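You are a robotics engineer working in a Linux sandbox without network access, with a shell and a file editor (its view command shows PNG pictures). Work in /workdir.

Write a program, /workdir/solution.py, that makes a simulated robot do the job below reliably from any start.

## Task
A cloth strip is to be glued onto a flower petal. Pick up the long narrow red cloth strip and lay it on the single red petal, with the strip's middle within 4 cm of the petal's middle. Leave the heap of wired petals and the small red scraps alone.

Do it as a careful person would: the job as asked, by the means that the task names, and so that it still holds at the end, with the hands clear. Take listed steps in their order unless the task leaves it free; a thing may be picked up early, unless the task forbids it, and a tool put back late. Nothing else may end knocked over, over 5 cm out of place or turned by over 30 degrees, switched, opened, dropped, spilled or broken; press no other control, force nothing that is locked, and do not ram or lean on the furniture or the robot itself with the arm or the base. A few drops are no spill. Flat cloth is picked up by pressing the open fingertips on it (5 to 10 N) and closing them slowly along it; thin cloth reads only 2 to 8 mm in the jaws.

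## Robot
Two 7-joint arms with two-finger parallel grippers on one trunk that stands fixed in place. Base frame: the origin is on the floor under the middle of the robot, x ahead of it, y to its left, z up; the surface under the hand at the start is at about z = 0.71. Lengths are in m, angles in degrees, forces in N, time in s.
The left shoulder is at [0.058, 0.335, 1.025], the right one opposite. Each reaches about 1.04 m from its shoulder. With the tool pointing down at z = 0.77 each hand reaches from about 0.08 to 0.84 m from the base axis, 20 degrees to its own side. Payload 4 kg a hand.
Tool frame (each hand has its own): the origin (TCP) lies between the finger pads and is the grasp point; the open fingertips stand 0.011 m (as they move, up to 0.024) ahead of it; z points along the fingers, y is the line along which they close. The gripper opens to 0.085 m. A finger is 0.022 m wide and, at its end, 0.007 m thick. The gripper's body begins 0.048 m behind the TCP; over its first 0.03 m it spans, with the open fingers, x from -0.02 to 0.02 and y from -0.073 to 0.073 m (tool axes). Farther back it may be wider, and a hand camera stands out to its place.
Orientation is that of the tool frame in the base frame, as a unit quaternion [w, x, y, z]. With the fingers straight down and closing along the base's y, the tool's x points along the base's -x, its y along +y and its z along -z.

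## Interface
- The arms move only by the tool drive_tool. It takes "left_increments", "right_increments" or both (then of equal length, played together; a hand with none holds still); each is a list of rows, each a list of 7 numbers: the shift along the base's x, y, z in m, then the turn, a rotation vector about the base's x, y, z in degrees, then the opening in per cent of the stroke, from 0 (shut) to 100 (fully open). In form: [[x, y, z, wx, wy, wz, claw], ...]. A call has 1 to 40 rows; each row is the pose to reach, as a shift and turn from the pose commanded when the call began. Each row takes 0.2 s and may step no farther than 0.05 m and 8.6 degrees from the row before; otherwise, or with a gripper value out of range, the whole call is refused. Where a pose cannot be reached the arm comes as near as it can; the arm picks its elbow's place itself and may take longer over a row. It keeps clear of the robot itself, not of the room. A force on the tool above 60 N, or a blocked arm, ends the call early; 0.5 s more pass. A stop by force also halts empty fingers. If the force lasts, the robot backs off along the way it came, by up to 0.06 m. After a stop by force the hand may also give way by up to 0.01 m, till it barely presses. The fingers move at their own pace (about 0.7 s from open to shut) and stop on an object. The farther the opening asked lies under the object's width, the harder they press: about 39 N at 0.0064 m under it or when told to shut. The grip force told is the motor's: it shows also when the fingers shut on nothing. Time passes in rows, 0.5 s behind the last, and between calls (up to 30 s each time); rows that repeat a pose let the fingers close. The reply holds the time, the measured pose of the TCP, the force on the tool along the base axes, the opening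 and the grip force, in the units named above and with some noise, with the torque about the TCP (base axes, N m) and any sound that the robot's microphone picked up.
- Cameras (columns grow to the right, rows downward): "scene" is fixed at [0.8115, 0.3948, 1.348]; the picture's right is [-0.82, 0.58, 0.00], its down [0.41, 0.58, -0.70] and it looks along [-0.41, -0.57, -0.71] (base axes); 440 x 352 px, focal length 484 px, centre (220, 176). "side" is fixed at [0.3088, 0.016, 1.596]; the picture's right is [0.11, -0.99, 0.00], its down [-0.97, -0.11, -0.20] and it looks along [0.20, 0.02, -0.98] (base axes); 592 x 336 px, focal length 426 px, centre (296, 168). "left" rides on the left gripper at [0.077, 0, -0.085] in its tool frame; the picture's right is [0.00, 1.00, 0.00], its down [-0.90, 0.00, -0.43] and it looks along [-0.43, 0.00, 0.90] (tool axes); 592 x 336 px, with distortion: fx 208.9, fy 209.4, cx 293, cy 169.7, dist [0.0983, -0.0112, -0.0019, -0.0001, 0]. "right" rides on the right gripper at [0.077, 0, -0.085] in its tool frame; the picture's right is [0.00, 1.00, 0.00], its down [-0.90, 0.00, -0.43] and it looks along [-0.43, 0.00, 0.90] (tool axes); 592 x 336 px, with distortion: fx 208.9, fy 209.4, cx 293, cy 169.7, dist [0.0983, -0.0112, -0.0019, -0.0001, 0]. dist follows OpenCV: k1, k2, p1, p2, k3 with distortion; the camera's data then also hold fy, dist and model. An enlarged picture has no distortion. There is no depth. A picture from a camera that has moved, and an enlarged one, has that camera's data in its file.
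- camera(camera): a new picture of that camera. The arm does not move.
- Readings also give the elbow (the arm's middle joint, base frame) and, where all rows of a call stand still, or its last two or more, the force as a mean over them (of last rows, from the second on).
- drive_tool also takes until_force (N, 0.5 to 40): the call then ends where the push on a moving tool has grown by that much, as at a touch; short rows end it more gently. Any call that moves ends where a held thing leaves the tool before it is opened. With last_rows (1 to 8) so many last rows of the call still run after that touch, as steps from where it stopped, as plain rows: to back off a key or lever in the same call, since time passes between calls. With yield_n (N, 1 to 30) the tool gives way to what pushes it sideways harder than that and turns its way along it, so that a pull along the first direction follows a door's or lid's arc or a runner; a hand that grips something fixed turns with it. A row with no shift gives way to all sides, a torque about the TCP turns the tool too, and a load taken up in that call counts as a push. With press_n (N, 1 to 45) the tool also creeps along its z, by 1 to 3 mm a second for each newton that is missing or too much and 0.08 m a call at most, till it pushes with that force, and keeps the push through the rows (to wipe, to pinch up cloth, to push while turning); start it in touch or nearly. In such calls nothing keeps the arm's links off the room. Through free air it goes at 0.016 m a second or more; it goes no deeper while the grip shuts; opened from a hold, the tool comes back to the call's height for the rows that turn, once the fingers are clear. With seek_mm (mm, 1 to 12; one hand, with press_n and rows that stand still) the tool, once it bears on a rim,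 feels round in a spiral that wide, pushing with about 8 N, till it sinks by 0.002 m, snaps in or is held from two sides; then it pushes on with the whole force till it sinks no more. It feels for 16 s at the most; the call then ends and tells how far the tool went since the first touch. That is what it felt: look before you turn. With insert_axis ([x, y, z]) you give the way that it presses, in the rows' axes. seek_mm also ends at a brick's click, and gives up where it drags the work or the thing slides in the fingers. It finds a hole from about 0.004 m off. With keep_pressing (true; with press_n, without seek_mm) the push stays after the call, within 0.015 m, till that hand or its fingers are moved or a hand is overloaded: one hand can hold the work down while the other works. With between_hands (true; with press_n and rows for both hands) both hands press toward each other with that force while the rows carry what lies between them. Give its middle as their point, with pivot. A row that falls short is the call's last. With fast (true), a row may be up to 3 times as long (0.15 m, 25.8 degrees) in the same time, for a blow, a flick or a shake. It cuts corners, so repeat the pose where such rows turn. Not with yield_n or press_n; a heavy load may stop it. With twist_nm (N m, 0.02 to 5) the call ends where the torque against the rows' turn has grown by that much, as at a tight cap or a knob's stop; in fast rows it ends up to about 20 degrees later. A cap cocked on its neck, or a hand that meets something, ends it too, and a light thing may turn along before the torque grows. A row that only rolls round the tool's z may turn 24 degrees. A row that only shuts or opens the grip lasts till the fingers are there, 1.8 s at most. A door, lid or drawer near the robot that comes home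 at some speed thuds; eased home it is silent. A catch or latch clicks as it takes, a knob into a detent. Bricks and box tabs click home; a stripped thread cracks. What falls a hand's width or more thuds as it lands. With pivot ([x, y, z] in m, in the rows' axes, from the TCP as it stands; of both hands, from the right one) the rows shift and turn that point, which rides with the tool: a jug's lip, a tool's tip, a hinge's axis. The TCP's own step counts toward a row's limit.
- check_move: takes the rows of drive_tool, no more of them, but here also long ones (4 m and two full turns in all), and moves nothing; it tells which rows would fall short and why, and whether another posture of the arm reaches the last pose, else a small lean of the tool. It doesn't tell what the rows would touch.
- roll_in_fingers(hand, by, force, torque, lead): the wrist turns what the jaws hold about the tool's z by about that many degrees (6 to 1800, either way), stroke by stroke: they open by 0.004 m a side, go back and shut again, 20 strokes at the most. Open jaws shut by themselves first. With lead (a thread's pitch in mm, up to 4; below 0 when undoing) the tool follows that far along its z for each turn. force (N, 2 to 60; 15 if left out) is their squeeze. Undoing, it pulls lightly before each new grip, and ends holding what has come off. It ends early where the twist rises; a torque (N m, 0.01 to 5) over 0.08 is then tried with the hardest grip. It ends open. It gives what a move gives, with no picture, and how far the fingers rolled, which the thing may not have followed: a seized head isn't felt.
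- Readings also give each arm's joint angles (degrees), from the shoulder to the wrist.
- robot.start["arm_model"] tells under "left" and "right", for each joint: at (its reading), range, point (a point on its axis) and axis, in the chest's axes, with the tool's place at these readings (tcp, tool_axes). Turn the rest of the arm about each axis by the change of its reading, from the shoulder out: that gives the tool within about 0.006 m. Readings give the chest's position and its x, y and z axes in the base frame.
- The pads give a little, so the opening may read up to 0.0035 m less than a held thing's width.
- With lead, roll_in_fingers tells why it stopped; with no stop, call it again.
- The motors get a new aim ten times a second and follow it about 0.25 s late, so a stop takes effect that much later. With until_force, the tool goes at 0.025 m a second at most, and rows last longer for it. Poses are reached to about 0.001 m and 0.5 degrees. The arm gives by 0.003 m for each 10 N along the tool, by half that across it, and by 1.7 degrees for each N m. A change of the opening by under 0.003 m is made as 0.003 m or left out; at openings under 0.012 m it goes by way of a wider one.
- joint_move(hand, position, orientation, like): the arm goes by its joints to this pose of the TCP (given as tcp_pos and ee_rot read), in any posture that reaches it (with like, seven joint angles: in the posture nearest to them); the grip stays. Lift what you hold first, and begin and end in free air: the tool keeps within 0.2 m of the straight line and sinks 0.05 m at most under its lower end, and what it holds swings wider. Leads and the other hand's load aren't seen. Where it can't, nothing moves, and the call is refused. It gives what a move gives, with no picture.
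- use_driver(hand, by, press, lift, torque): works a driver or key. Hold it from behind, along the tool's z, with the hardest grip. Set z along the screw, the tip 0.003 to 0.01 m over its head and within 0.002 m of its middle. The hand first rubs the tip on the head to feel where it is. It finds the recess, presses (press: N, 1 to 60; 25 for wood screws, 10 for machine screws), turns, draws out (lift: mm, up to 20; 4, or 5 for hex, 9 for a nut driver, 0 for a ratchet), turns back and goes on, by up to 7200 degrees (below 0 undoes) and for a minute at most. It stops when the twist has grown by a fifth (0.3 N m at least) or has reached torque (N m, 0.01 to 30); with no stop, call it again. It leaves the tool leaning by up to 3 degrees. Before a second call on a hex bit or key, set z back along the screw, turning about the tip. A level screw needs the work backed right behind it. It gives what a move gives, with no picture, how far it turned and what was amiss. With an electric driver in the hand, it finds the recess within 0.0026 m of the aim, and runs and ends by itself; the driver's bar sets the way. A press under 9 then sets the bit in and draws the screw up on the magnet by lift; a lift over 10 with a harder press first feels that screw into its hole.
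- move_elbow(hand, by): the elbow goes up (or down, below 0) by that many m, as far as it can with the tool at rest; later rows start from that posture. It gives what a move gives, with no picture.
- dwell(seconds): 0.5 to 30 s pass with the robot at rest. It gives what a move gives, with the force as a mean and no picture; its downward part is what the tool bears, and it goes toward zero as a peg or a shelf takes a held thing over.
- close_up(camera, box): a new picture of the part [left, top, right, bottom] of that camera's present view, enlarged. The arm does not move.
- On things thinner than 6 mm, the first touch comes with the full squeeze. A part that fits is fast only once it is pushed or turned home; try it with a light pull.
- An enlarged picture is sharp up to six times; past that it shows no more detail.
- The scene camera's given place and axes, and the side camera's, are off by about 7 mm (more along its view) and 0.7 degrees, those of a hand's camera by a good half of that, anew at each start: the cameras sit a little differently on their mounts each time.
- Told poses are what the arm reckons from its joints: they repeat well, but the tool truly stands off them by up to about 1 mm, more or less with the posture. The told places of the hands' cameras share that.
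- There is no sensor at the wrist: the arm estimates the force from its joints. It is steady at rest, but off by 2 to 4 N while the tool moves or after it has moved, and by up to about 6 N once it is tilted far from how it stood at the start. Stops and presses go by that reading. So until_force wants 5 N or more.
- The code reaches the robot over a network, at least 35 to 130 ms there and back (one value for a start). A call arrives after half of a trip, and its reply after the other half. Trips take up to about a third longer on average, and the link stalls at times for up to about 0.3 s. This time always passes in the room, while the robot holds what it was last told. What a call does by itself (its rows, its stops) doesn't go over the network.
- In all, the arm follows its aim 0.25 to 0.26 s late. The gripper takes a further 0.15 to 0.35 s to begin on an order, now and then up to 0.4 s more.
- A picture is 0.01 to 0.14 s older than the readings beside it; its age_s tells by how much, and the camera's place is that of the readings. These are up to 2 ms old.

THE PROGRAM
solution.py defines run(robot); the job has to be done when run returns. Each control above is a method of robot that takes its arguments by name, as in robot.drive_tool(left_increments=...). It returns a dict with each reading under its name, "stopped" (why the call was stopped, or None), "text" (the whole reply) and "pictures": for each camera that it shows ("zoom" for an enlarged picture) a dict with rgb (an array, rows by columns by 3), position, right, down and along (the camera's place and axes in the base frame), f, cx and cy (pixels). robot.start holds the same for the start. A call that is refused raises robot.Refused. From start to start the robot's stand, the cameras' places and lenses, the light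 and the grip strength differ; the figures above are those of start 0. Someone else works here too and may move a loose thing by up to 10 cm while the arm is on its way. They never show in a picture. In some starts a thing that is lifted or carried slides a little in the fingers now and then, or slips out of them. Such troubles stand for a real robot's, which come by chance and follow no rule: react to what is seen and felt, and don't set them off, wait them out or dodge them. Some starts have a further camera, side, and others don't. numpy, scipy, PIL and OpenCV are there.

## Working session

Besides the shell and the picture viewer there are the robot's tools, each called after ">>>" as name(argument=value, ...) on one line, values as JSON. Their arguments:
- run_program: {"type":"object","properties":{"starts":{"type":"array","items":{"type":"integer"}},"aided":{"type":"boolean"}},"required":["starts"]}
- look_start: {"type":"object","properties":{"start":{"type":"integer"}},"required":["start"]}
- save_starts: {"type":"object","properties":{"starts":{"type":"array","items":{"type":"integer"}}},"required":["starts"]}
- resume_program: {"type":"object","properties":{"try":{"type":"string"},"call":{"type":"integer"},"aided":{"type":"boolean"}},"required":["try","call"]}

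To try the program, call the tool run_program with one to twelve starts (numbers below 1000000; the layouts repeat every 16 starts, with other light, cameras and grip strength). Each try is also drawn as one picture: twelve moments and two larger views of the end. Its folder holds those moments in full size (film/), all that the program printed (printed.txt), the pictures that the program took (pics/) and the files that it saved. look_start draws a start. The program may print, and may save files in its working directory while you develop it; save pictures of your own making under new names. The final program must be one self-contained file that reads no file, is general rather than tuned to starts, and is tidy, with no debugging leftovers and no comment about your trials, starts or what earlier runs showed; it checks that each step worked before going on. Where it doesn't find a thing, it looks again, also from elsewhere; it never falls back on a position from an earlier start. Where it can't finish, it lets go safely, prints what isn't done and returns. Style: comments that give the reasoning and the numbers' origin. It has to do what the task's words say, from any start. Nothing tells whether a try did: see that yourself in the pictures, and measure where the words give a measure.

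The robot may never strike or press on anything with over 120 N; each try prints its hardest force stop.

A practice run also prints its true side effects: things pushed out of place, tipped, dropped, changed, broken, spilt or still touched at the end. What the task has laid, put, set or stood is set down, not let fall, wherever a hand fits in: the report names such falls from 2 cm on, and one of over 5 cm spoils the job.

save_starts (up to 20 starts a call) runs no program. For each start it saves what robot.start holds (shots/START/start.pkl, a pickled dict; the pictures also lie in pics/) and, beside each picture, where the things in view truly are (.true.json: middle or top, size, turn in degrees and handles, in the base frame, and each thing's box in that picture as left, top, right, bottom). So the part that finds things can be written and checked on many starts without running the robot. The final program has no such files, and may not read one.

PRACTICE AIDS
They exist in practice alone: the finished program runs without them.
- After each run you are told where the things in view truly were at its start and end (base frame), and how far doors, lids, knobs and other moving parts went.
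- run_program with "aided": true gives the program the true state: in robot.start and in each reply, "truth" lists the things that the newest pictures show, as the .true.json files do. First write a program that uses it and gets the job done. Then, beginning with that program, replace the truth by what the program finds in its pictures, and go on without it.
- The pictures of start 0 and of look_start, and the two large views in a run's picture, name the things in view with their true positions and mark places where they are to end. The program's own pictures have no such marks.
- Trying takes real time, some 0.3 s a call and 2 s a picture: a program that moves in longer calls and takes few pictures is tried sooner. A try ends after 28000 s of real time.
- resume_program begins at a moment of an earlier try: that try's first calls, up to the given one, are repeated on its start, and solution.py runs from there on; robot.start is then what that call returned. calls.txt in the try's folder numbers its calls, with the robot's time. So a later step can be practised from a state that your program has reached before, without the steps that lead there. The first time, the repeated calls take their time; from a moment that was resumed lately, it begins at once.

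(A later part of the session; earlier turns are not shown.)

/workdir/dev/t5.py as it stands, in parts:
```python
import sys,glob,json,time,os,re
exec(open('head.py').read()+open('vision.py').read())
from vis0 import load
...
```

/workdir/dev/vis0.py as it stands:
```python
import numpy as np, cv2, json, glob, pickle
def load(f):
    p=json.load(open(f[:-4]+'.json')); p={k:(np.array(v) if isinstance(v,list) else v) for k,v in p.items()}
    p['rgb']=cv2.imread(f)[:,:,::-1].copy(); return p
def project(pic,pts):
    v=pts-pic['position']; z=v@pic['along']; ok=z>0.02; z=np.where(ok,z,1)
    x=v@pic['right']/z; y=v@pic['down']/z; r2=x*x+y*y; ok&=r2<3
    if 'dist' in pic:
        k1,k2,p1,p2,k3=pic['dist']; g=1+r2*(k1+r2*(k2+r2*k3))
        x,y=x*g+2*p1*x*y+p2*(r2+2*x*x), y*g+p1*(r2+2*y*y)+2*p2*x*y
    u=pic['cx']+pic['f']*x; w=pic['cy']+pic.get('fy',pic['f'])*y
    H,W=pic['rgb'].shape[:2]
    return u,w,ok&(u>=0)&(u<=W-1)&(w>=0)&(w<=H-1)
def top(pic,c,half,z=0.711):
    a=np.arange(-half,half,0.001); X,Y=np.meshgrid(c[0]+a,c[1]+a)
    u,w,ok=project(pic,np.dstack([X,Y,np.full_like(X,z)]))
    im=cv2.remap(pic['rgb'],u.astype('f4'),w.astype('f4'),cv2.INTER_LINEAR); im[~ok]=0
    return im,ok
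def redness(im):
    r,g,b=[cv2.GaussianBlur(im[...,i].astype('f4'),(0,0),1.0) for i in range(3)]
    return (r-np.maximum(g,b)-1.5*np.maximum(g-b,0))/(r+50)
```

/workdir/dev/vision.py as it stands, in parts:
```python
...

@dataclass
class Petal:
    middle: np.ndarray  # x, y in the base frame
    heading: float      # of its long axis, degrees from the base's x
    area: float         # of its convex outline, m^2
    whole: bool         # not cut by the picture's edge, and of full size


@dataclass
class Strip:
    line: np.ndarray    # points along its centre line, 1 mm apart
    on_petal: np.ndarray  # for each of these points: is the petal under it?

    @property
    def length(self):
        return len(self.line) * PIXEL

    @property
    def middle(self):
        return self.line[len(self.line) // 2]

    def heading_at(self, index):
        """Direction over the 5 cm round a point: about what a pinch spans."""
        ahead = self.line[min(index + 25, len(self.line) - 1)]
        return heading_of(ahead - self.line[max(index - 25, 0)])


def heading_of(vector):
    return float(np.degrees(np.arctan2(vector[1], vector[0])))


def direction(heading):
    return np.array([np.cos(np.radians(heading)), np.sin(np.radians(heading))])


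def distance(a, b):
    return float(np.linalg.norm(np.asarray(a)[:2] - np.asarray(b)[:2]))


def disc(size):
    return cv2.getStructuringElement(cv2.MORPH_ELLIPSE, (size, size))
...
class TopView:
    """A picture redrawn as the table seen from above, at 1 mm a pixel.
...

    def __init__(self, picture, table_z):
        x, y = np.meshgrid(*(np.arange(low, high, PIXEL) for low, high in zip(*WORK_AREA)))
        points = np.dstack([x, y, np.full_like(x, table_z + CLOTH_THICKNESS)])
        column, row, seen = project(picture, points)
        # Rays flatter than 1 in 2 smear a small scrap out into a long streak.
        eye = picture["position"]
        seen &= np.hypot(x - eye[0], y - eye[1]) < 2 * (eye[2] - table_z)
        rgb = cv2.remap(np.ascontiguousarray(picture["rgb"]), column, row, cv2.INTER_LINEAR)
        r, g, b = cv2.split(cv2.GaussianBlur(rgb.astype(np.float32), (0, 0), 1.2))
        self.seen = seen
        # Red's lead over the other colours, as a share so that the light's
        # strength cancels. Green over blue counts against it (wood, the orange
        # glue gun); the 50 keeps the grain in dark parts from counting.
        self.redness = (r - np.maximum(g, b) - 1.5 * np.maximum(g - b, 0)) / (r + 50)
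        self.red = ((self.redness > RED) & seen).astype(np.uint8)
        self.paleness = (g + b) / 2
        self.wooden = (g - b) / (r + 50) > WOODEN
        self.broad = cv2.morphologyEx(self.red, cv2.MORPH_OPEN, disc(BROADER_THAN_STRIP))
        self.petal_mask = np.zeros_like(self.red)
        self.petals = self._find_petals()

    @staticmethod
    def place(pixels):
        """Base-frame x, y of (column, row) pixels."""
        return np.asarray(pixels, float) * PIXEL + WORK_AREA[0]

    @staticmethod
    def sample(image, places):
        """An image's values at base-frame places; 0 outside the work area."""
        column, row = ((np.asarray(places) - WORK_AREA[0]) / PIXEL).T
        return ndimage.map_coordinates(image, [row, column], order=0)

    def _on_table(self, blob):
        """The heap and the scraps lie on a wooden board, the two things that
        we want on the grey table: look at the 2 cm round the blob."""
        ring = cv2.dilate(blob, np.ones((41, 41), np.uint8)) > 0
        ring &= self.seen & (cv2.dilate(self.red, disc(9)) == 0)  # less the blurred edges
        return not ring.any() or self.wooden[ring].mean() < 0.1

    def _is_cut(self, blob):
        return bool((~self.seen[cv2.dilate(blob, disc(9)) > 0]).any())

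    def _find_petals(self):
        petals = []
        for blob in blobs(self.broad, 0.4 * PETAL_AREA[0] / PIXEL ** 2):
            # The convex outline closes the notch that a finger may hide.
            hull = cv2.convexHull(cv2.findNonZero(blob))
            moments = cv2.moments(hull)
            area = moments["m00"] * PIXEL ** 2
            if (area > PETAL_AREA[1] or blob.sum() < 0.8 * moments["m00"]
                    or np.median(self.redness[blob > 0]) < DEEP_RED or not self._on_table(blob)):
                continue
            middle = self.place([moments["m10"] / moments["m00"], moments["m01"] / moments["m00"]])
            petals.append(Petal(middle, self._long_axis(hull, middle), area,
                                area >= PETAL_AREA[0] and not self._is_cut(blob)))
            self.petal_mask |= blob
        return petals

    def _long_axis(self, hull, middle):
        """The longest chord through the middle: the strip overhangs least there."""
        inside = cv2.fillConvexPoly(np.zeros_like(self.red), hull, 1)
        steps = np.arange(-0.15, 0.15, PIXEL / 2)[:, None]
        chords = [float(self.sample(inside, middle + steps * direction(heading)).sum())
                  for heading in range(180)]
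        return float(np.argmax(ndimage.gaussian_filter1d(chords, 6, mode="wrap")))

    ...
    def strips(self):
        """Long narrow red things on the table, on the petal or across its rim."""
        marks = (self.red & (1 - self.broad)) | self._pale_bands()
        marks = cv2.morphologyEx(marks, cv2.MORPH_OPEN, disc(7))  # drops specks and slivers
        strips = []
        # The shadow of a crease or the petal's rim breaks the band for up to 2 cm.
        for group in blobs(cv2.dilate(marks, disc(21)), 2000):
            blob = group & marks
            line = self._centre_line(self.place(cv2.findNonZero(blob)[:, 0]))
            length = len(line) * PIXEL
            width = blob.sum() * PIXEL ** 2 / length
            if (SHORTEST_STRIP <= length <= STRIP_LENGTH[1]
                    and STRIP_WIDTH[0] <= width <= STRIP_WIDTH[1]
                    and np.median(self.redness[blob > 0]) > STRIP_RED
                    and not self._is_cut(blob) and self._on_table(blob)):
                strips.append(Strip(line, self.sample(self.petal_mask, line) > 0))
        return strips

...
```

```bash
cd /workdir/dev && cat > head.py <<'EOF'
"""Lay the long red cloth strip on the single red petal.

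The hand on the strip's side pinches the strip at its middle, carries it low
to the petal's middle and spreads it out there; the other hand stands aside
and lends its camera. Every round starts with a look at how things lie, so a
missed pinch, a slip or a thing that was moved is put right by the next round.

Lengths are in m, angles in degrees, forces in N, all in the base frame.
"""
from contextlib import suppress
from dataclasses import dataclass
from math import ceil
from typing import Optional

import cv2
import numpy as np
from scipy import ndimage
from scipy.spatial.transform import Rotation

# The job
CLOSE_ENOUGH = 0.03  # the task's 4 cm, less 1 cm for the error of measuring it
ATTEMPTS = 7         # room for each kind of setback to happen once or twice
SAME_THING = 0.15    # a thing is moved by 10 cm at most; the rest is camera error

# The table, and the part of it that the hands can reach (0.84 m at most)
TABLE_Z = 0.71
WORK_AREA = np.array([[0.10, -0.60], [0.90, 0.60]])
PIXEL = 0.001

# The strip measures 172 x 15 mm, the petal's outline 0.023 m^2. The limits
# allow for blur and for a few per cent of error in a camera's scale.
STRIP_LENGTH = (0.14, 0.21)
STRIP_WIDTH = (0.007, 0.026)
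SHORTEST_STRIP = 0.06     # folded in two or partly hidden; the scraps are 4 cm long
PETAL_AREA = (0.019, 0.027)
BROADER_THAN_STRIP = 29   # pixels: twice its width, a sixth of the petal's

# Colours, on the scales that TopView defines
RED = 0.2       # the grey table has about 0, the red cloth 0.3 to 0.7
STRIP_RED = 0.26  # a whole strip is redder than the pink bag beside the table
PETAL_RED = 0.34  # and the petal's cloth is redder still
WOODEN = 0.09   # grey stays under this in any colour cast, wood doesn't
PALER = 6.5     # the strip is 12 to 30 levels paler than the petal, grain up to 6

# The robot, from its description
STROKE = 0.085
FINGERTIP = 0.024   # nearly shut fingertips stand so far ahead of the TCP
SHOULDER = np.array([0.058, 0.335, 1.025])  # the left one
HAND_LENGTH = 0.31  # wrist to TCP
ARM_LENGTH = 0.725  # shoulder to wrist: the reach of 1.04 less the hand, not quite straight
FINGERS_DOWN = Rotation.from_euler("y", 180, degrees=True)  # closing along y
EMPTY = 0.0005      # empty jaws shut to 0; a fold of the strip reads 1 mm or more

# Heights of the fingertips over the table
NEAR = 0.012     # from here on the hand feels its way down
HOVER = 0.08     # the halves of the strip, hanging from a pinch, just clear the petal's rim
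LOOK = 0.18      # the hand's camera shows the whole petal, and little shadow on it
OVERVIEW = 0.27  # it shows a metre of the table; well above the heap

# Lengths of the rows, which take 0.2 s each
TRAVEL_STEP = 0.04    # within the 0.05 allowed
TURN_STEP = 8         # within the 8.6 allowed
CARRY_STEP = 0.02     # 0.1 m/s, so that the hanging halves don't swing
LIFT_STEP = 0.01
LOWERING_STEP = 0.006  # gives the halves time to slide outward
TOUCH_STEP = 0.002

# Pinches as (opening, press, shift across the strip), the next one after each
# miss. 30 mm gathers a fold that holds and yet lies flat again. The later ones
# gather more, press harder (5 to 10 N suit cloth) and allow for a wrong aim.
PINCHES = [(0.03, 7, 0), (0.04, 9, 0), (0.04, 9, 0.008), (0.04, 9, -0.008)]
EOF
python3 - <<'EOF'
s=open('vision.py').read()
old=s[s.index("@dataclass\nclass Petal"):s.index("def heading_of(vector):")]
new='''@dataclass
class Petal:
    middle: np.ndarray  # x, y
    heading: float      # of its long axis, from the base's x
    size: float         # the area of its convex outline
    whole: bool         # of full size, and not cut by the picture's edge
    on_table: bool      # with grey table all round it


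@dataclass
class Strip:
    line: np.ndarray        # points along its centre line, a pixel apart
    petal: Optional[Petal]  # what its middle lies on, as the same picture shows it
    on_table: bool

    @property
    def size(self):
        return len(self.line) * PIXEL

    @property
    def whole(self):
        return self.size >= STRIP_LENGTH[0] and (self.petal is None or self.petal.whole)

    @property
    def middle(self):
        return self.line[len(self.line) // 2]

    @property
    def heading(self):
        """Its direction over the middle 5 cm, about what a pinch gathers."""
        half = len(self.line) // 2
        return heading_of(self.line[half + 25] - self.line[half - 25])

    @property
    def offset(self):
        """From the petal's middle. Both are in one picture, so the camera's error cancels."""
        return distance(self.middle, self.petal.middle) if self.petal else np.inf


'''
s=s.replace(old,new)
s=s.replace("def __init__(self, picture, table_z):","def __init__(self, picture):").replace("table_z + CLOTH_THICKNESS","TABLE_Z").replace("eye[2] - table_z","eye[2] - TABLE_Z")
s=s.replace("""                    or np.median(self.redness[blob > 0]) < DEEP_RED or not self._on_table(blob)):""","""                    or np.median(self.redness[blob > 0]) < PETAL_RED):""")
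s=s.replace("""            petals.append(Petal(middle, self._long_axis(hull, middle), area,
                                area >= PETAL_AREA[0] and not self._is_cut(blob)))
""","""            whole = area >= PETAL_AREA[0] and not self._is_cut(blob)
            petals.append(Petal(middle, self._long_axis(hull, middle), area, whole, self._on_table(blob)))
""")
s=s.replace("""                    and not self._is_cut(blob) and self._on_table(blob)):
                strips.append(Strip(line, self.sample(self.petal_mask, line) > 0))
""","""                    and not self._is_cut(blob)):
                strips.append(Strip(line, self._petal_under(line[len(line) // 2]), self._on_table(blob)))
""")
s=s.replace("""    @staticmethod
    def _centre_line""","""    def _petal_under(self, place):
        if not self.sample(self.petal_mask, [place])[0]:
            return None
        return min(self.petals, key=lambda petal: distance(petal.middle, place))

    @staticmethod
    def _centre_line""")
open('vision.py','w').write(s)
EOF
cat > arm.py <<'EOF'


# ---------------------------------------------------------------- moving

class Setback(Exception):
    """A step didn't work out; the message says how."""


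class Hand:
    """One arm, driven over the table with its fingers straight down."""

    def __init__(self, robot, name):
        self.robot = robot
        self.name = name
        self.side = 1 if name == "left" else -1
        self.reading = robot.start
        self.gap = min(self.read("opening"), STROKE)  # the opening last asked for

    def read(self, what):
        return self.reading[f"{self.name}_{what}"]

    @property
    def position(self):
        return np.array(self.read("tcp_pos"))

    @property
    def height(self):
        return self.position[2] - FINGERTIP - TABLE_Z

    @property
    def holding(self):
        return self.gap == 0 and self.read("opening") > EMPTY

    def move(self, place=None, height=None, heading=None, gap=None, step=TRAVEL_STEP):
        """Go straight to a height over a place, with the fingers closing along
        a heading. What is left out stays as it is."""
        place = self.position[:2] if place is None else place
        height = self.height if height is None else height
        gap = self.gap if gap is None else gap
        target = self._within_reach(np.asarray(place), TABLE_Z + FINGERTIP + height)
        shift = target - self.position
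        turn = np.zeros(3) if heading is None else self._turn_to(heading)
        count = max(1, ceil(np.linalg.norm(shift) / step), ceil(np.linalg.norm(turn) / TURN_STEP))
        held = self.holding
        self._drive([(shift * k / count, turn * k / count, gap) for k in range(1, count + 1)])
        if held and not self.holding:
            raise Setback("the strip slipped out of the fingers")
        if np.linalg.norm(target - self.position) > 0.01:  # it arrives to 1 or 2 mm
            raise Setback(f"the {self.name} hand stopped short ({self.reading['stopped']})")

    def touch(self):
        """Feel down from NEAR to the table, and as far again should it be lower."""
        depths = np.arange(TOUCH_STEP, self.height + NEAR, TOUCH_STEP)
        # 5 N is the least that stands out from the error of the force reading.
        self._drive([([0, 0, -depth], [0, 0, 0], self.gap) for depth in depths], until_force=5)
        if self.reading["stopped"] is None:
            raise Setback("the fingers found no table to rest on")

    def press(self, force, gaps):
        """Keep the fingertips pressed down while they go through these openings."""
        self._drive([([0, 0, 0], [0, 0, 0], gap) for gap in gaps], press_n=force)

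    def _drive(self, rows, **options):
        increments = [[float(value) for value in (*shift, *turn, gap / STROKE * 100)]
                      for shift, turn, gap in rows]
        self.reading = self.robot.drive_tool(**{f"{self.name}_increments": increments}, **options)
        self.gap = rows[-1][2]

    def _within_reach(self, place, z):
        """The target, drawn toward the shoulder if the arm would have to lock straight."""
        shoulder = SHOULDER * [1, self.side, 1]
        radius = np.sqrt(ARM_LENGTH ** 2 - (z + HAND_LENGTH - shoulder[2]) ** 2)
        outward = place - shoulder[:2]
        return np.r_[shoulder[:2] + outward * min(1, radius / np.linalg.norm(outward)), z]

    def _turn_to(self, heading):
        """The rotation vector to that heading, with the fingers straight down."""
        rotation = Rotation.from_quat(np.roll(self.read("ee_rot"), -1))
        present = heading_of(rotation.apply([0, 1, 0]))
        upright = Rotation.from_euler("z", present - 90, degrees=True) * FINGERS_DOWN
        turn = (heading - present + 90) % 180 - 90  # the two fingers are alike
        # The last joint ends at 175 degrees, and crossing the table takes up to
        # 45 of them: past 125, turn the other way round. The arms are mirrored.
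        roll = self.read("joint angles")[6]
        other = turn - np.copysign(180, turn)
        if abs(roll - self.side * turn) > max(125, abs(roll - self.side * other)):
            turn = other
        return (upright * rotation.inv()).as_rotvec(degrees=True) + [0, 0, turn]
EOF
cat > job.py <<'EOF'


# ---------------------------------------------------------------- the job

class Job:
    def __init__(self, robot):
        self.robot = robot
        fixed = [name for name in ("side", "scene") if name in robot.start["pictures"]]
        self.petal = None        # as last seen
        self.strip_place = None  # where it was last seen or let go
        self.misses = 0
        strip = self.find_strip(fixed)
        names = ["left", "right"] if strip and strip.middle[1] > 0 else ["right", "left"]
        self.worker, self.observer = (Hand(robot, name) for name in names)
        self.cameras = names + fixed  # the nearest and most exact first

    def look(self, camera):
        return TopView(self.robot.camera(camera=camera)["pictures"][camera])

    def find(self, things_in, cameras):
        """The first whole thing that the cameras show, else the largest part of one."""
        seen = []
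        for camera in cameras or self.cameras:
            seen += things_in(self.look(camera))
            if any(thing.whole for thing in seen):
                break
        return best_of(seen)

    def find_strip(self, cameras=None):
        # At the table's edge the floor shows beside it, and passes for wood.
        def is_it(strip):
            return strip.on_table or (self.strip_place is not None
                                      and distance(strip.middle, self.strip_place) < SAME_THING)

        strip = self.find(lambda view: filter(is_it, view.strips()), cameras)
        if strip:
            self.strip_place = strip.middle
        return strip

    def find_petal(self):
        # Once it is known, only what lies near it counts: never the heap.
        def is_it(petal):
            if self.petal is None:
                return petal.on_table and petal.whole
            return distance(petal.middle, self.petal.middle) < SAME_THING

        petal = self.find(lambda view: filter(is_it, view.petals), self.cameras)
        self.petal = petal or self.petal
        return petal

    def search(self, find, name, last_place):
        """Look for a thing; unless it shows whole, look again from elsewhere."""
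        seen = [find()]
        place = seen[0].middle if seen[0] else last_place
        # Right above it, turned two ways so that shadow and glare shift; then
        # over the near, the outer and the far part of what the hand reaches.
        lookouts = [] if place is None else [(place, LOOK, 0), (place, LOOK, 90)]
        lookouts += [((x, y * self.worker.side), OVERVIEW, 90) for x, y in [(0.4, 0), (0.45, 0.3), (0.6, 0.05)]]
        for lookout in lookouts:
            if seen[-1] and seen[-1].whole:
                break
            self.worker.move(*lookout)
            seen.append(find())
        thing = best_of(filter(None, seen))
        if thing is None:
            raise Setback(f"the {name} is nowhere to be seen")
        return thing

    def clear_the_view(self):
        """Stand the idle hand in front of its own shoulder: it is out of the
        way there, and its camera sees the middle of the table."""
        place = (0.36, 0.40 * self.observer.side)
        if distance(self.observer.position, place) > 0.02:
            self.observer.move(place, OVERVIEW, 90)

    def pick_up(self, strip):
        hand = self.worker
        span, force, aside = PINCHES[min(self.misses, len(PINCHES) - 1)]
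        hand.move(strip.middle, HOVER, strip.heading, span)
        # From here the hand's camera is right to about 4 mm. On the petal the
        # hand's shadow can hide the strip, and then the earlier look has to do.
        close = self.find_strip([hand.name])
        if close and (close.whole or not strip.petal):
            if distance(close.middle, strip.middle) > 0.03:  # the far cameras err by up to 2.5 cm
                raise Setback("the strip has been moved")
            strip = close
        elif not strip.petal:
            raise Setback("the strip is not under the hand")

        hand.move(strip.middle + aside * direction(strip.heading + 90), NEAR, strip.heading)
        hand.touch()
        hand.press(force, [span] * 5)  # a second, for the force to build up
        if not self.is_under_fingers(strip):
            raise Setback("the strip is no longer under the fingers")
        # Closing along the strip, slowly, makes it buckle up between the pads.
        hand.press(force, [*np.linspace(span, 0, 9)[1:], 0, 0, 0])
        if not hand.holding:
            self.misses += 1
            raise Setback("the pinch caught nothing")
        hand.move(height=HOVER, step=LIFT_STEP)

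    def is_under_fingers(self, strip):
        view = self.look(self.worker.name)
        if strip.petal:  # red on red and in deep shadow: ask only for red along its line
            return view.sample(view.red, strip.line).mean() > 0.6
        return any(distance(seen.middle, strip.middle) < 0.015 for seen in view.strips())

    def petal_has_moved(self):
        before = self.petal
        if self.find_petal() is None:
            raise Setback("the petal is out of sight")
        # A view that the fingers cut into is off by up to 2 cm.
        return distance(self.petal.middle, before.middle) > 0.025

    def carry_to_petal(self):
        """End just above the petal's middle, with the strip along its long axis."""
        hand = self.worker
        self.petal_has_moved()
        for _ in range(5):
            hand.move(self.petal.middle, HOVER, self.petal.heading, step=CARRY_STEP)
            if self.petal_has_moved():
                continue
            # Sideways first: once the strip's ends touch, they would drag the petal.
            hand.move(self.petal.middle, HOVER, step=CARRY_STEP)
            hand.move(self.petal.middle, NEAR, step=LOWERING_STEP)
            if not self.petal_has_moved():
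                return
            hand.move(height=HOVER, step=LIFT_STEP)
        raise Setback("the petal didn't stay under the hand")

    def let_go(self):
        """Set down what is held, and leave the hand open and well clear."""
        hand = self.worker
        if hand.gap == 0:  # also if the jaws read empty: a single layer may not show
            self.strip_place = hand.position[:2]
            span = PINCHES[min(self.misses, len(PINCHES) - 1)][0]
            with suppress(Setback):
                hand.move(height=NEAR, step=LOWERING_STEP)
                if hand.holding:
                    # Opening under a light press strokes the fold flat again;
                    # 6 mm wider than the pinch, as the pads slip a little.
                    hand.touch()
                    hand.press(4, np.linspace(0.006, span + 0.006, 10))
            if hand.gap == 0:
                hand.press(1, [span] * 3) if False else hand._drive([([0, 0, 0], [0, 0, 0], span)])
        if hand.height < HOVER + NEAR:
            hand.move(height=LOOK, gap=STROKE, step=CARRY_STEP)


def best_of(things):
    return max(things, key=lambda thing: (thing.whole, thing.size), default=None)


def run(robot):
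    job = Job(robot)
    state = "the strip is not on the petal"
    for attempts_left in range(ATTEMPTS, -1, -1):
        try:
            job.let_go()
            job.clear_the_view()
            strip = job.search(job.find_strip, "strip", job.strip_place)
            if strip.offset <= CLOSE_ENOUGH:
                print(f"Done: the strip lies on the petal, {strip.offset * 100:.1f} cm from its middle.")
                return
            state = (f"the strip lies {strip.offset * 100:.1f} cm from the petal's middle"
                     if strip.petal else "the strip is not on the petal")
            if attempts_left:
                job.search(job.find_petal, "petal", job.petal and job.petal.middle)
                job.pick_up(strip)
                job.carry_to_petal()
        except (Setback, robot.Refused) as setback:
            state = str(setback)
            print(f"Setback: {state}.")
    print(f"Not done: {state}.")
EOF
cat > build.sh <<'EOF'
#!/bin/sh
# build.sh [wrapper.py]
cd /workdir/dev
cat head.py > ../solution.py; echo >> ../solution.py; cat vision.py arm.py job.py $1 >> ../solution.py
python3 -m py_compile ../solution.py && rm -rf ../__pycache__
EOF
chmod +x build.sh; ./build.sh
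python3 - <<'EOF'
import pickle
for s in (0,16):
    d=pickle.load(open(f'/workdir/shots/{s}/start.pkl','rb'))
    for h in('left','right'):
        m=d['arm_model'][h]; j=m['joints'][6] if isinstance(m,dict) and 'joints' in m else m
        print(s,h,d[h+'_joint angles'],str(j)[:300])
EOF
cat > t2.py <<'EOF'
import sys,glob,json,time,os
exec(open('head.py').read()+open('vision.py').read())
from vis0 import load
def truth(s):
    for f in glob.glob(f'../shots/{s}/pics/*.true.json'):
        for t in json.load(open(f))['things']:
            if t['name']=='cloth strip': return np.array(t['centre'][:2])
miss={}
for s in range(int(sys.argv[1]),int(sys.argv[2])):
    c=truth(s)
    for cam in ['scene','side','left','right']:
        f=f'../shots/{s}/pics/000_{cam}.png'
        if not os.path.exists(f): print(s,'no',cam); continue
        v=TopView(load(f)); S=v.strips()
        for p in v.petals:
            if distance(p.middle,c+[0.008,0.251])>0.08: print(s,cam,'false petal',p)
            elif not p.on_table: print(s,cam,'true petal not on table',p)
        for t in S:
            if distance(t.middle,c)>0.05: print(s,cam,'false strip',t.middle,t.size,t.on_table,t.offset)
        if cam in('scene','side'):
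            if not any(t.whole and t.on_table and distance(t.middle,c)<0.03 for t in S): print(s,cam,'strip missed')
EOF
python3 t2.py 0 36
```

```text
0 left [-18.8, 45.1, -48.1, 84.4, 35.2, 66.3, 144.8] {'at': [-18.81, 45.14, -48.05, 84.36, 35.21, 66.3, 144.85], 'range': [[-175.0, 175.0], [-126.0, 126.0], [-175.0, 175.0], [2.0, 145.0], [-175.0, 175.0], [-117.0, 117.0], [-175.0, 175.0]], 'point': [[0.06, 0.33, -0.1284], [0.0583, 0.3351, 0.0], [0.1974, 0.3892, 0.1484], [0.3368, 0.4322, 0.3001], [0.49
0 right [-26.3, 45.8, -59.9, 83.8, 40.2, 73.6, 142.6] {'at': [-26.31, 45.75, -59.88, 83.83, 40.22, 73.62, 142.59], 'range': [[-175.0, 175.0], [-126.0, 126.0], [-175.0, 175.0], [2.0, 145.0], [-175.0, 175.0], [-117.0, 117.0], [-175.0, 175.0]], 'point': [[0.06, -0.33, -0.1284], [0.0576, -0.3348, 0.0], [0.1899, -0.4073, 0.1468], [0.323, -0.4695, 0.2975], [
16 left [-8.1, 46.2, -40.8, 76.9, 30.6, 67.8, 144.7] {'at': [-8.11, 46.23, -40.84, 76.95, 30.65, 67.81, 144.68], 'range': [[-175.0, 175.0], [-126.0, 126.0], [-175.0, 175.0], [2.0, 145.0], [-175.0, 175.0], [-117.0, 117.0], [-175.0, 175.0]], 'point': [[0.06, 0.33, -0.1284], [0.0592, 0.3353, 0.0], [0.2087, 0.3631, 0.1455], [0.357, 0.3793, 0.2941], [0.512
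16 right [31.9, 50.6, 63.0, 86.1, -46.4, 72.1, -142.8] {'at': [31.9, 50.62, 62.99, 86.15, -46.41, 72.06, -142.82], 'range': [[-175.0, 175.0], [-126.0, 126.0], [-175.0, 175.0], [2.0, 145.0], [-175.0, 175.0], [-117.0, 117.0], [-175.0, 175.0]], 'point': [[0.06, -0.33, -0.1284], [0.0628, -0.3346, 0.0], [0.2043, -0.254, 0.1335], [0.3438, -0.1637, 0.2626], [0
0 left false petal Petal(middle=array([0.86284315, 0.3841168 ]), heading=110.0, size=0.009883999999999999, whole=False, on_table=np.False_)
0 left false strip [0.8545103  0.38621157] 0.17500000000000002 False 0.008592109148930509
1 side false petal Petal(middle=array([0.79278232, 0.37659828]), heading=143.0, size=0.0266635, whole=True, on_table=np.False_)
1 left false petal Petal(middle=array([0.85486621, 0.32528305]), heading=9.0, size=0.008475, whole=False, on_table=np.False_)
1 left false petal Petal(middle=array([0.76724551, 0.44684417]), heading=38.0, size=0.008688, whole=False, on_table=np.False_)
1 left false strip [0.85709105 0.31812136] 0.197 False 0.007499307078778869
3 side false petal Petal(middle=array([0.86321834, 0.37068211]), heading=115.0, size=0.0078585, whole=False, on_table=np.False_)
3 left false petal Petal(middle=array([0.85841619, 0.38155736]), heading=112.0, size=0.011713, whole=False, on_table=np.False_)
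4 left false petal Petal(middle=array([0.84443491, 0.31715464]), heading=3.0, size=0.011665499999999999, whole=False, on_table=np.False_)
4 left false petal Petal(middle=array([0.76852861, 0.44339526]), heading=41.0, size=0.009855, whole=False, on_table=np.False_)
4 left false strip [0.82534694 0.31744289] 0.162 False 0.019090150141296888
4 left false strip [0.75730112 0.4356561 ] 0.197 False 0.013636399928959174
5 scene false petal Petal(middle=array([0.84568008, 0.39509693]), heading=61.0, size=0.015297, whole=False, on_table=np.False_)
5 scene false strip [0.77320171 0.43218585] 0.081 False inf
5 scene false strip [0.86406266 0.52374316] 0.091 True inf
5 left false petal Petal(middle=array([0.8555865, 0.3341883]), heading=56.0, size=0.0088485, whole=False, on_table=np.False_)
5 left false strip [0.86481785 0.32351974] 0.10200000000000001 False 0.014108007434175729
7 left false petal Petal(middle=array([0.82599849, 0.35244092]), heading=177.0, size=0.023811, whole=True, on_table=np.False_)
8 side false petal Petal(middle=array([0.83854255, 0.42369147]), heading=55.0, size=0.0158805, whole=False, on_table=np.False_)
8 side false strip [0.83707919 0.43358753] 0.185 False 0.01000366969264065
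8 left false petal Petal(middle=array([0.84422672, 0.35253554]), heading=57.0, size=0.0141505, whole=False, on_table=np.False_)
8 left false strip [0.83000447 0.34230142] 0.147 False 0.017521681976809967
10 left false petal Petal(middle=array([0.78403738, 0.45947013]), heading=41.0, size=0.011165, whole=False, on_table=np.False_)
11 scene false petal Petal(middle=array([0.84807028, 0.43257758]), heading=88.0, size=0.0197245, whole=False, on_table=np.False_)
11 scene false strip [0.87065063 0.35825696] 0.07100000000000001 False 0.07767513657228607
11 left false petal Petal(middle=array([0.85037118, 0.34835666]), heading=122.0, size=0.011765999999999999, whole=False, on_table=np.False_)
12 side false petal Petal(middle=array([0.79225163, 0.35502536]), heading=140.0, size=0.024097999999999998, whole=False, on_table=np.False_)
12 left false petal Petal(middle=array([0.79162844, 0.45797273]), heading=40.0, size=0.011906499999999999, whole=False, on_table=np.False_)
12 left false strip [0.77381406 0.44374974] 0.201 False 0.022795739674399056
13 left false petal Petal(middle=array([0.85217815, 0.33759357]), heading=59.0, size=0.0109655, whole=False, on_table=np.False_)
13 left false strip [0.86721066 0.32142525] 0.161 False 0.022076935675069485
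13 left false strip [0.77327328 0.43584687] 0.098 False inf
14 side false strip [ 0.82301792 -0.23283065] 0.196 False inf
15 right false strip [ 0.81749168 -0.23432408] 0.20800000000000002 False inf
16 side false petal Petal(middle=array([0.85972309, 0.42076198]), heading=66.0, size=0.008888, whole=False, on_table=np.False_)
16 side false strip [0.86812268 0.41718562] 0.117 False 0.009129263808240166
17 left false petal Petal(middle=array([0.85613836, 0.32143791]), heading=7.0, size=0.0076865, whole=False, on_table=np.False_)
17 left false petal Petal(middle=array([0.78666029, 0.46895168]), heading=41.0, size=0.011989999999999999, whole=False, on_table=np.False_)
17 left false strip [0.85641138 0.31754897] 0.096 False 0.003898508611982801
19 left false petal Petal(middle=array([0.8620165 , 0.35149105]), heading=117.0, size=0.0078905, whole=False, on_table=np.False_)
19 left false strip [0.85643977 0.3475599 ] 0.154 False 0.00682304429561356
20 side false strip [0.29769854 0.5010847 ] 0.069 False inf
20 left false petal Petal(middle=array([0.85432934, 0.31181251]), heading=4.0, size=0.007796999999999999, whole=False, on_table=np.False_)
20 left false petal Petal(middle=array([0.78444236, 0.45232114]), heading=40.0, size=0.011033999999999999, whole=False, on_table=np.False_)
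20 left false strip [0.83585311 0.31028077] 0.13 False 0.018539608673808262
21 left false petal Petal(middle=array([0.84429533, 0.3580008 ]), heading=122.0, size=0.014815499999999999, whole=False, on_table=np.False_)
22 scene false petal Petal(middle=array([0.86814148, 0.39995055]), heading=77.0, size=0.0094545, whole=False, on_table=np.False_)
22 scene false strip [0.38420762 0.44060106] 0.064 False inf
22 left false petal Petal(middle=array([0.85830842, 0.36304885]), heading=115.0, size=0.0106045, whole=False, on_table=np.False_)
23 side false petal Petal(middle=array([0.80655673, 0.41698021]), heading=27.0, size=0.026127499999999998, whole=False, on_table=np.False_)
23 left false petal Petal(middle=array([0.84651747, 0.32555517]), heading=4.0, size=0.0113455, whole=False, on_table=np.False_)
23 left false petal Petal(middle=array([0.77994399, 0.45787758]), heading=41.0, size=0.010964999999999999, whole=False, on_table=np.False_)
23 left false strip [0.82920658 0.32302065] 0.171 False 0.017495449954950653
23 left false strip [0.76383733 0.44433489] 0.20400000000000001 False 0.02104349852233565
24 scene false strip [0.33105389 0.42570292] 0.065 False inf
24 left false petal Petal(middle=array([0.84771251, 0.3616386 ]), heading=61.0, size=0.014336499999999999, whole=False, on_table=np.False_)
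26 side false petal Petal(middle=array([0.79023592, 0.46884283]), heading=29.0, size=0.008779, whole=False, on_table=np.False_)
26 side false strip [0.76249454 0.45066721] 0.159 False 0.03316530541972236
26 left false petal Petal(middle=array([0.83607803, 0.33112881]), heading=4.0, size=0.0170165, whole=False, on_table=np.False_)
27 left false petal Petal(middle=array([0.85750124, 0.32711148]), heading=177.0, size=0.007913, whole=False, on_table=np.False_)
27 left false strip [0.83758163 0.32211021] 0.125 False 0.02053786279087176
28 left false strip [0.71222861 0.42900314] 0.106 False inf
29 scene false petal Petal(middle=array([0.84173703, 0.43381947]), heading=70.0, size=0.024073999999999998, whole=True, on_table=np.False_)
29 scene false strip [ 0.83659618 -0.20754071] 0.123 False inf
29 scene false strip [0.86795573 0.34901793] 0.074 False 0.08876215980202304
29 left false petal Petal(middle=array([0.83733367, 0.36676778]), heading=125.0, size=0.017467, whole=False, on_table=np.False_)
29 left false strip [0.84219386 0.38564888] 0.202 False 0.019496597135626025
30 side false strip [ 0.84119666 -0.21033362] 0.12 False inf
30 left false strip [0.78936597 0.44653127] 0.112 False inf
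31 left false petal Petal(middle=array([0.85974973, 0.34105644]), heading=64.0, size=0.008702, whole=False, on_table=np.False_)
31 left false strip [0.85601034 0.32048024] 0.189 False 0.020913228631980352
31 left false strip [0.78489731 0.44585476] 0.112 False inf
32 left false petal Petal(middle=array([0.85766088, 0.3723559 ]), heading=111.0, size=0.0123255, whole=False, on_table=np.False_)
32 right false strip [ 0.83568938 -0.25384399] 0.07100000000000001 False inf
33 scene strip missed
33 left false petal Petal(middle=array([0.82938933, 0.36091876]), heading=56.0, size=0.0226245, whole=True, on_table=np.False_)
34 side false strip [0.78438746 0.42386474] 0.096 False inf
34 left false petal Petal(middle=array([0.83728602, 0.37799403]), heading=118.0, size=0.02218, whole=True, on_table=np.False_)
35 left false strip [ 0.84166816 -0.26593666] 0.11 False inf
```

```bash
cd /workdir/dev && python3 - <<'EOF'
s=open('vision.py').read()
s=s.replace("""                strips.append(Strip(line, self._petal_under(line[len(line) // 2]), self._on_table(blob)))
""","""                petal = self._petal_under(line[len(line) // 2])
                strips.append(Strip(line, petal, petal.on_table if petal else self._on_table(blob)))
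""")
open('vision.py','w').write(s)
s=open('arm.py').read()
s=s.replace("        held = self.holding\n","        held = self.holding and gap == 0\n")
open('arm.py','w').write(s)
EOF
cat > job.py <<'EOF'


# ---------------------------------------------------------------- the job

def best_of(things):
    """A whole thing if there is one, else the largest part of one."""
    return max(filter(None, things), key=lambda thing: (thing.whole, thing.size), default=None)


class Job:
    def __init__(self, robot):
        self.robot = robot
        self.petal = None  # as last seen
        self.trail = []    # the places where the strip was seen or let go
        self.misses = 0
        fixed = [name for name in ("side", "scene") if name in robot.start["pictures"]]
        strip = self.find_strip(fixed)
        hands = ["left", "right"] if strip and strip.middle[1] > 0 else ["right", "left"]
        self.worker, self.observer = (Hand(robot, name) for name in hands)
        self.cameras = hands + fixed  # the nearest and most exact first

    @property
    def pinch(self):
        return PINCHES[min(self.misses, len(PINCHES) - 1)]

    def look(self, camera):
        return TopView(self.robot.camera(camera=camera)["pictures"][camera])

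    def find(self, things_in, cameras):
        """Ask one camera after the other, till one shows the thing whole."""
        best = None
        for camera in cameras:
            best = best_of([best, *things_in(self.look(camera))])
            if best and best.whole:
                break
        return best

    def find_strip(self, cameras=None):
        # Away from where it has been, only a strip that passes every test counts.
        # Near there it may be folded, or lie at the edge with the floor beside it.
        def is_it(strip):
            return ((strip.whole and strip.on_table)
                    or any(distance(strip.middle, place) < SAME_THING for place in self.trail))

        strip = self.find(lambda view: filter(is_it, view.strips()), cameras or self.cameras)
        if strip:
            self.trail.append(strip.middle)
        return strip

    def find_petal(self):
        # Once it is known, only what lies near it counts, and so never the heap.
        def is_it(petal):
            if self.petal is None:
                return petal.whole and petal.on_table
            return distance(petal.middle, self.petal.middle) < SAME_THING

        petal = self.find(lambda view: filter(is_it, view.petals), self.cameras)
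        self.petal = petal or self.petal
        return petal

    def search(self, name, find, last_place):
        """Look for a thing; unless it shows whole, look again from elsewhere."""
        best = find()
        place = best.middle if best else last_place
        # Right above it, turned two ways so that shadow and glare shift; then
        # over the near, the outer and the far part of what the hand reaches.
        lookouts = [] if place is None else [(place, LOOK, 0), (place, LOOK, 90)]
        lookouts += [((x, y * self.worker.side), OVERVIEW, 90)
                     for x, y in [(0.4, 0), (0.45, 0.3), (0.6, 0.05)]]
        for lookout in lookouts:
            if best and best.whole:
                break
            self.worker.move(*lookout)
            best = best_of([best, find()])
        if best is None:
            raise Setback(f"the {name} is nowhere to be seen")
        return best

    def search_strip(self):
        return self.search("strip", self.find_strip, self.trail[-1] if self.trail else None)

    def search_petal(self):
        return self.search("petal", self.find_petal, self.petal.middle if self.petal else None)

    def clear_the_view(self):
        """Stand the idle hand in front of its own shoulder: it is out of the
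        way there, and its camera sees the middle of the table."""
        place = (0.36, 0.40 * self.observer.side)
        if distance(self.observer.position, place) > 0.02:
            self.observer.move(place, OVERVIEW, 90)

    def pick_up(self, strip):
        hand = self.worker
        span, force, aside = self.pinch
        hand.move(strip.middle, HOVER, strip.heading, span)
        # From here the hand's camera is right to about 4 mm. On the petal the
        # hand's shadow can hide the strip, and then the earlier look has to do.
        close = self.find_strip([hand.name])
        if close and (close.whole or not strip.petal):
            if distance(close.middle, strip.middle) > 0.03:  # the far cameras err by up to 2.5 cm
                raise Setback("the strip has been moved")
            strip = close
        elif not strip.petal:
            raise Setback("the strip is not under the hand")

        hand.move(strip.middle + aside * direction(strip.heading + 90), NEAR, strip.heading)
        hand.touch()
        hand.press(force, [span] * 5)  # a second, for the force to build up
        if not self.is_under_fingers(strip):
            raise Setback("the strip is no longer under the fingers")
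        # Closing along the strip, slowly, makes it buckle up between the pads.
        hand.press(force, [*np.linspace(span, 0, 9)[1:], 0, 0, 0])
        if not hand.holding:
            self.misses += 1
            raise Setback("the pinch caught nothing")
        hand.move(height=HOVER, step=LIFT_STEP)

    def is_under_fingers(self, strip):
        view = self.look(self.worker.name)
        if strip.petal:  # red on red and in deep shadow: ask only for red along its line
            return view.sample(view.red, strip.line).mean() > 0.6
        return any(distance(seen.middle, strip.middle) < 0.015 for seen in view.strips())

    def petal_has_moved(self):
        """Look at the petal again, and keep its new place."""
        before = self.petal
        if self.find_petal() is None:
            raise Setback("the petal is out of sight")
        # A view that the fingers cut into is off by up to 2 cm.
        return distance(self.petal.middle, before.middle) > 0.025

    def carry_to_petal(self):
        """End just above the petal's middle, with the strip along its long axis."""
        hand = self.worker
        for _ in range(ATTEMPTS):
            hand.move(self.petal.middle, HOVER, self.petal.heading, step=CARRY_STEP)
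            if self.petal_has_moved():
                continue
            # Sideways first: once the strip's ends touch, they would drag the petal.
            hand.move(self.petal.middle, HOVER, step=CARRY_STEP)
            hand.move(self.petal.middle, NEAR, step=LOWERING_STEP)
            if not self.petal_has_moved():
                return
            hand.move(height=HOVER, step=LIFT_STEP)
        raise Setback("the petal didn't stay under the hand")

    def let_go(self):
        """Set down what is held where the hand stands, and lift the hand clear."""
        hand = self.worker
        span = self.pinch[0]
        if hand.gap == 0:  # also if the jaws read empty: a single layer may not show
            self.trail.append(hand.position[:2])
            with suppress(Setback):  # whatever happens on the way, the fingers open next
                hand.move(height=NEAR, step=LOWERING_STEP)
                if hand.holding:
                    # Opening under a light press strokes the fold flat again:
                    # 6 mm wider than the pinch, as the pads slip a little.
                    hand.touch()
                    hand.press(4, np.linspace(0, span, 9) + 0.006)
        if hand.gap == 0:
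            hand.move(gap=span)
        if hand.height < HOVER + NEAR:
            hand.move(height=LOOK, gap=STROKE, step=CARRY_STEP)


def run(robot):
    job = Job(robot)
    for attempts_left in range(ATTEMPTS, -1, -1):  # the last round only lets go and looks
        try:
            job.let_go()
            job.clear_the_view()
            strip = job.search_strip()
            state = (f"the strip lies on the petal, {strip.offset * 100:.1f} cm from its middle"
                     if strip.petal else "the strip is not on the petal")
            if strip.offset <= CLOSE_ENOUGH:
                print(f"Done: {state}.")
                return
            if attempts_left:
                job.search_petal()
                job.pick_up(strip)
                job.carry_to_petal()
        except (Setback, robot.Refused) as setback:
            state = str(setback)
            print(f"Setback: {state}.")
    print(f"Not done: {state}.")
EOF
./build.sh; wc -l ../solution.py
```

```text
547 ../solution.py
```

>>> run_program(starts=[16,28,12])

```text
start 16: the program ran to its end; ended at 33 s after 25 calls; force stops 0; side effects: none; picture: runs/008_start16/film.png
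truly, at the start (base frame, m): cloth strip middle [0.5, -0.15, 0.711], its own corners [[0.581, -0.121, 0.711], [0.415, -0.165, 0.71], [0.419, -0.179, 0.71], [0.585, -0.135, 0.711]], 100% lying open; plain petal middle [0.511, 0.1, 0.712], its own corners [[0.444, 0.145, 0.71], [0.42, 0.068, 0.71], [0.562, 0.034, 0.71], [0.581, 0.149, 0.71]], 100% lying open; stem wire middle [0.79, 0.306, 0.721], turned -7.0 degrees; stem wire middle [0.789, 0.309, 0.721], turned -7.0 degrees; stem wire middle [0.8, 0.291, 0.721], turned -5.0 degrees; stem wire middle [0.803, 0.282, 0.721], turned -4.0 degrees; stem wire middle [0.803, 0.288, 0.721], turned -5.0 degrees; stem wire middle [0.792, 0.312, 0.721], turned -7.0 degrees; stem wire middle [0.8, 0.3, 0.721], turned -6.0 degrees; stem wire middle [0.8, 0.303, 0.721], turned -7.0 degrees; stem wire middle [0.811, 0.279, 0.721], turned -4.0 degrees; stem wire middle [0.806, 0.294, 0.721], turned -6.0 degrees; stem wire middle [0.806, 0.297, 0.721], turned -6.0 degrees; stem wire middle [0.811, 0.285, 0.721], turned -4.0 degrees; cloth offcut middle [0.829, -0.309, 0.721], its own corners [[0.811, -0.317, 0.72], [0.846, -0.312, 0.72], [0.847, -0.301, 0.72], [0.812, -0.305, 0.72]], 100% lying open; stem wire middle [0.787, 0.063, 0.728], turned -166.0 degrees
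truly, at the end (base frame, m): cloth strip middle [0.504, 0.097, 0.714], its own corners [[0.581, 0.132, 0.713], [0.421, 0.078, 0.711], [0.425, 0.064, 0.711], [0.586, 0.118, 0.713]], 100% lying open; plain petal middle [0.509, 0.1, 0.712], its own corners [[0.442, 0.146, 0.71], [0.418, 0.069, 0.71], [0.56, 0.033, 0.71], [0.58, 0.149, 0.71]], 100% lying open; stem wire middle [0.787, 0.063, 0.728], turned -166.0 degrees; stem wire middle [0.803, 0.282, 0.721], turned -4.0 degrees; stem wire middle [0.8, 0.291, 0.721], turned -5.0 degrees; stem wire middle [0.79, 0.306, 0.721], turned -7.0 degrees; stem wire middle [0.803, 0.288, 0.721], turned -5.0 degrees; stem wire middle [0.789, 0.309, 0.721], turned -7.0 degrees; stem wire middle [0.811, 0.279, 0.721], turned -4.0 degrees; stem wire middle [0.8, 0.3, 0.721], turned -6.0 degrees; stem wire middle [0.792, 0.312, 0.721], turned -7.0 degrees; stem wire middle [0.811, 0.285, 0.721], turned -4.0 degrees; stem wire middle [0.8, 0.303, 0.721], turned -7.0 degrees; stem wire middle [0.806, 0.294, 0.721], turned -6.0 degrees; stem wire middle [0.806, 0.297, 0.721], turned -6.0 degrees; glue gun cord middle [0.855, -0.127, 0.731]
Done: the strip lies on the petal, 0.5 cm from its middle.

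start 28: the program ran to its end; ended at 33 s after 25 calls; force stops 0; side effects: none; picture: runs/008_start28/film.png
truly, at the start (base frame, m): cloth strip middle [0.4, -0.15, 0.711], its own corners [[0.481, -0.121, 0.711], [0.315, -0.165, 0.71], [0.319, -0.179, 0.71], [0.485, -0.135, 0.711]], 100% lying open; plain petal middle [0.411, 0.1, 0.712], its own corners [[0.344, 0.145, 0.71], [0.32, 0.068, 0.71], [0.462, 0.034, 0.71], [0.481, 0.149, 0.71]], 100% lying open; stem wire middle [0.69, 0.306, 0.721], turned -7.0 degrees; stem wire middle [0.689, 0.309, 0.721], turned -7.0 degrees; stem wire middle [0.7, 0.291, 0.721], turned -5.0 degrees; stem wire middle [0.703, 0.282, 0.721], turned -4.0 degrees; stem wire middle [0.692, 0.312, 0.721], turned -7.0 degrees; stem wire middle [0.703, 0.288, 0.721], turned -5.0 degrees; stem wire middle [0.7, 0.3, 0.721], turned -6.0 degrees; stem wire middle [0.7, 0.303, 0.721], turned -7.0 degrees; cloth offcut middle [0.729, -0.309, 0.721], its own corners [[0.711, -0.317, 0.72], [0.746, -0.312, 0.72], [0.747, -0.301, 0.72], [0.712, -0.305, 0.72]], 100% lying open; stem wire middle [0.706, 0.294, 0.721], turned -6.0 degrees; stem wire middle [0.711, 0.279, 0.721], turned -4.0 degrees; stem wire middle [0.706, 0.297, 0.721], turned -6.0 degrees; stem wire middle [0.711, 0.285, 0.721], turned -4.0 degrees; cloth offcut middle [0.722, -0.242, 0.721], its own corners [[0.711, -0.258, 0.72], [0.734, -0.242, 0.721], [0.733, -0.227, 0.72], [0.71, -0.243, 0.72]], 100% lying open
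truly, at the end (base frame, m): cloth strip middle [0.41, 0.096, 0.714], its own corners [[0.486, 0.131, 0.712], [0.329, 0.077, 0.712], [0.334, 0.062, 0.712], [0.491, 0.117, 0.711]], 100% lying open; plain petal middle [0.403, 0.097, 0.712], its own corners [[0.336, 0.143, 0.71], [0.312, 0.066, 0.71], [0.454, 0.031, 0.71], [0.473, 0.146, 0.71]], 100% lying open; stem wire middle [0.687, 0.063, 0.728], turned -166.0 degrees; stem wire middle [0.703, 0.282, 0.721], turned -4.0 degrees; stem wire middle [0.7, 0.291, 0.721], turned -5.0 degrees; stem wire middle [0.69, 0.306, 0.721], turned -7.0 degrees; stem wire middle [0.703, 0.288, 0.721], turned -5.0 degrees; stem wire middle [0.689, 0.309, 0.721], turned -7.0 degrees; stem wire middle [0.711, 0.279, 0.721], turned -4.0 degrees; stem wire middle [0.7, 0.3, 0.721], turned -6.0 degrees; stem wire middle [0.692, 0.312, 0.721], turned -7.0 degrees; stem wire middle [0.711, 0.285, 0.721], turned -4.0 degrees; stem wire middle [0.7, 0.303, 0.721], turned -7.0 degrees; stem wire middle [0.706, 0.294, 0.721], turned -6.0 degrees; stem wire middle [0.706, 0.297, 0.721], turned -6.0 degrees; glue gun cord middle [0.755, -0.127, 0.731]
Done: the strip lies on the petal, 0.4 cm from its middle.

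start 12: the program ran to its end; ended at 36 s after 25 calls; force stops 0; side effects: none; picture: runs/008_start12/film.png
truly, at the start (base frame, m): cloth strip middle [0.4, -0.15, 0.711], its own corners [[0.481, -0.12, 0.711], [0.315, -0.164, 0.71], [0.319, -0.179, 0.71], [0.485, -0.135, 0.711]], 100% lying open; plain petal middle [0.411, 0.1, 0.712], its own corners [[0.344, 0.145, 0.71], [0.32, 0.069, 0.71], [0.462, 0.034, 0.71], [0.481, 0.149, 0.71]], 100% lying open; cloth offcut middle [0.722, -0.242, 0.721], its own corners [[0.711, -0.258, 0.72], [0.734, -0.242, 0.721], [0.733, -0.227, 0.72], [0.71, -0.243, 0.72]], 100% lying open; cloth offcut middle [0.729, -0.309, 0.721], its own corners [[0.711, -0.316, 0.72], [0.746, -0.312, 0.72], [0.747, -0.301, 0.72], [0.712, -0.305, 0.72]], 100% lying open; cloth offcut middle [0.725, -0.221, 0.721], its own corners [[0.71, -0.229, 0.72], [0.738, -0.225, 0.721], [0.739, -0.212, 0.72], [0.711, -0.217, 0.72]], 100% lying open; cloth offcut middle [0.743, -0.274, 0.721], its own corners [[0.737, -0.283, 0.72], [0.759, -0.275, 0.721], [0.75, -0.265, 0.721], [0.728, -0.273, 0.72]], 100% lying open; cloth offcut middle [0.743, -0.251, 0.721], its own corners [[0.731, -0.253, 0.721], [0.756, -0.265, 0.722], [0.755, -0.249, 0.722], [0.73, -0.237, 0.72]], 100% lying open; cloth offcut middle [0.758, -0.251, 0.722], its own corners [[0.745, -0.257, 0.722], [0.767, -0.257, 0.722], [0.772, -0.245, 0.722], [0.75, -0.245, 0.722]], 100% lying open; cloth offcut middle [0.76, -0.266, 0.721], its own corners [[0.761, -0.279, 0.72], [0.772, -0.256, 0.721], [0.759, -0.253, 0.721], [0.748, -0.276, 0.72]], 100% lying open; cloth offcut middle [0.752, -0.23, 0.721], its own corners [[0.74, -0.243, 0.72], [0.767, -0.23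, 0.72], [0.764, -0.217, 0.72], [0.737, -0.23, 0.72]], 100% lying open; cloth offcut middle [0.773, -0.255, 0.72], its own corners [[0.759, -0.243, 0.72], [0.773, -0.267, 0.72], [0.788, -0.266, 0.72], [0.774, -0.242, 0.72]], 100% lying open; cloth offcut middle [0.759, -0.207, 0.721], its own corners [[0.745, -0.207, 0.72], [0.767, -0.218, 0.72], [0.773, -0.207, 0.72], [0.751, -0.197, 0.72]], 100% lying open; cloth offcut middle [0.777, -0.24, 0.721], its own corners [[0.775, -0.251, 0.721], [0.792, -0.234, 0.721], [0.779, -0.23, 0.721], [0.762, -0.247, 0.721]], 100% lying open; cloth offcut middle [0.784, -0.229, 0.72], its own corners [[0.768, -0.232, 0.72], [0.797, -0.239, 0.72], [0.8, -0.226, 0.72], [0.771, -0.218, 0.72]], 100% lying open; stem wire middle [0.687, 0.064, 0.728], turned -166.0 degrees; glue gun cord middle [0.755, -0.127, 0.731]
truly, at the end (base frame, m): cloth strip middle [0.407, 0.104, 0.713], its own corners [[0.484, 0.142, 0.712], [0.325, 0.082, 0.711], [0.33, 0.068, 0.711], [0.49, 0.128, 0.712]], 100% lying open; plain petal middle [0.413, 0.1, 0.712], its own corners [[0.346, 0.146, 0.71], [0.321, 0.07, 0.71], [0.463, 0.034, 0.71], [0.483, 0.149, 0.71]], 100% lying open; stem wire middle [0.687, 0.064, 0.728], turned -166.0 degrees; stem wire middle [0.703, 0.282, 0.721], turned -4.0 degrees; stem wire middle [0.7, 0.291, 0.721], turned -5.0 degrees; stem wire middle [0.69, 0.306, 0.721], turned -7.0 degrees; stem wire middle [0.689, 0.309, 0.721], turned -7.0 degrees; stem wire middle [0.703, 0.288, 0.721], turned -5.0 degrees; stem wire middle [0.711, 0.279, 0.721], turned -4.0 degrees; stem wire middle [0.692, 0.312, 0.721], turned -7.0 degrees; stem wire middle [0.7, 0.3, 0.721], turned -6.0 degrees; stem wire middle [0.7, 0.303, 0.721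], turned -7.0 degrees; stem wire middle [0.711, 0.285, 0.721], turned -4.0 degrees; stem wire middle [0.706, 0.294, 0.721], turned -6.0 degrees; stem wire middle [0.706, 0.297, 0.721], turned -6.0 degrees
truly, parts that move: glue stick in the gun slides from 0 (shut) to 90 (open) mm: -0 at the start, -0 to -0 on the way, -0 at the end
Done: the strip lies on the petal, 0.5 cm from its middle.
```

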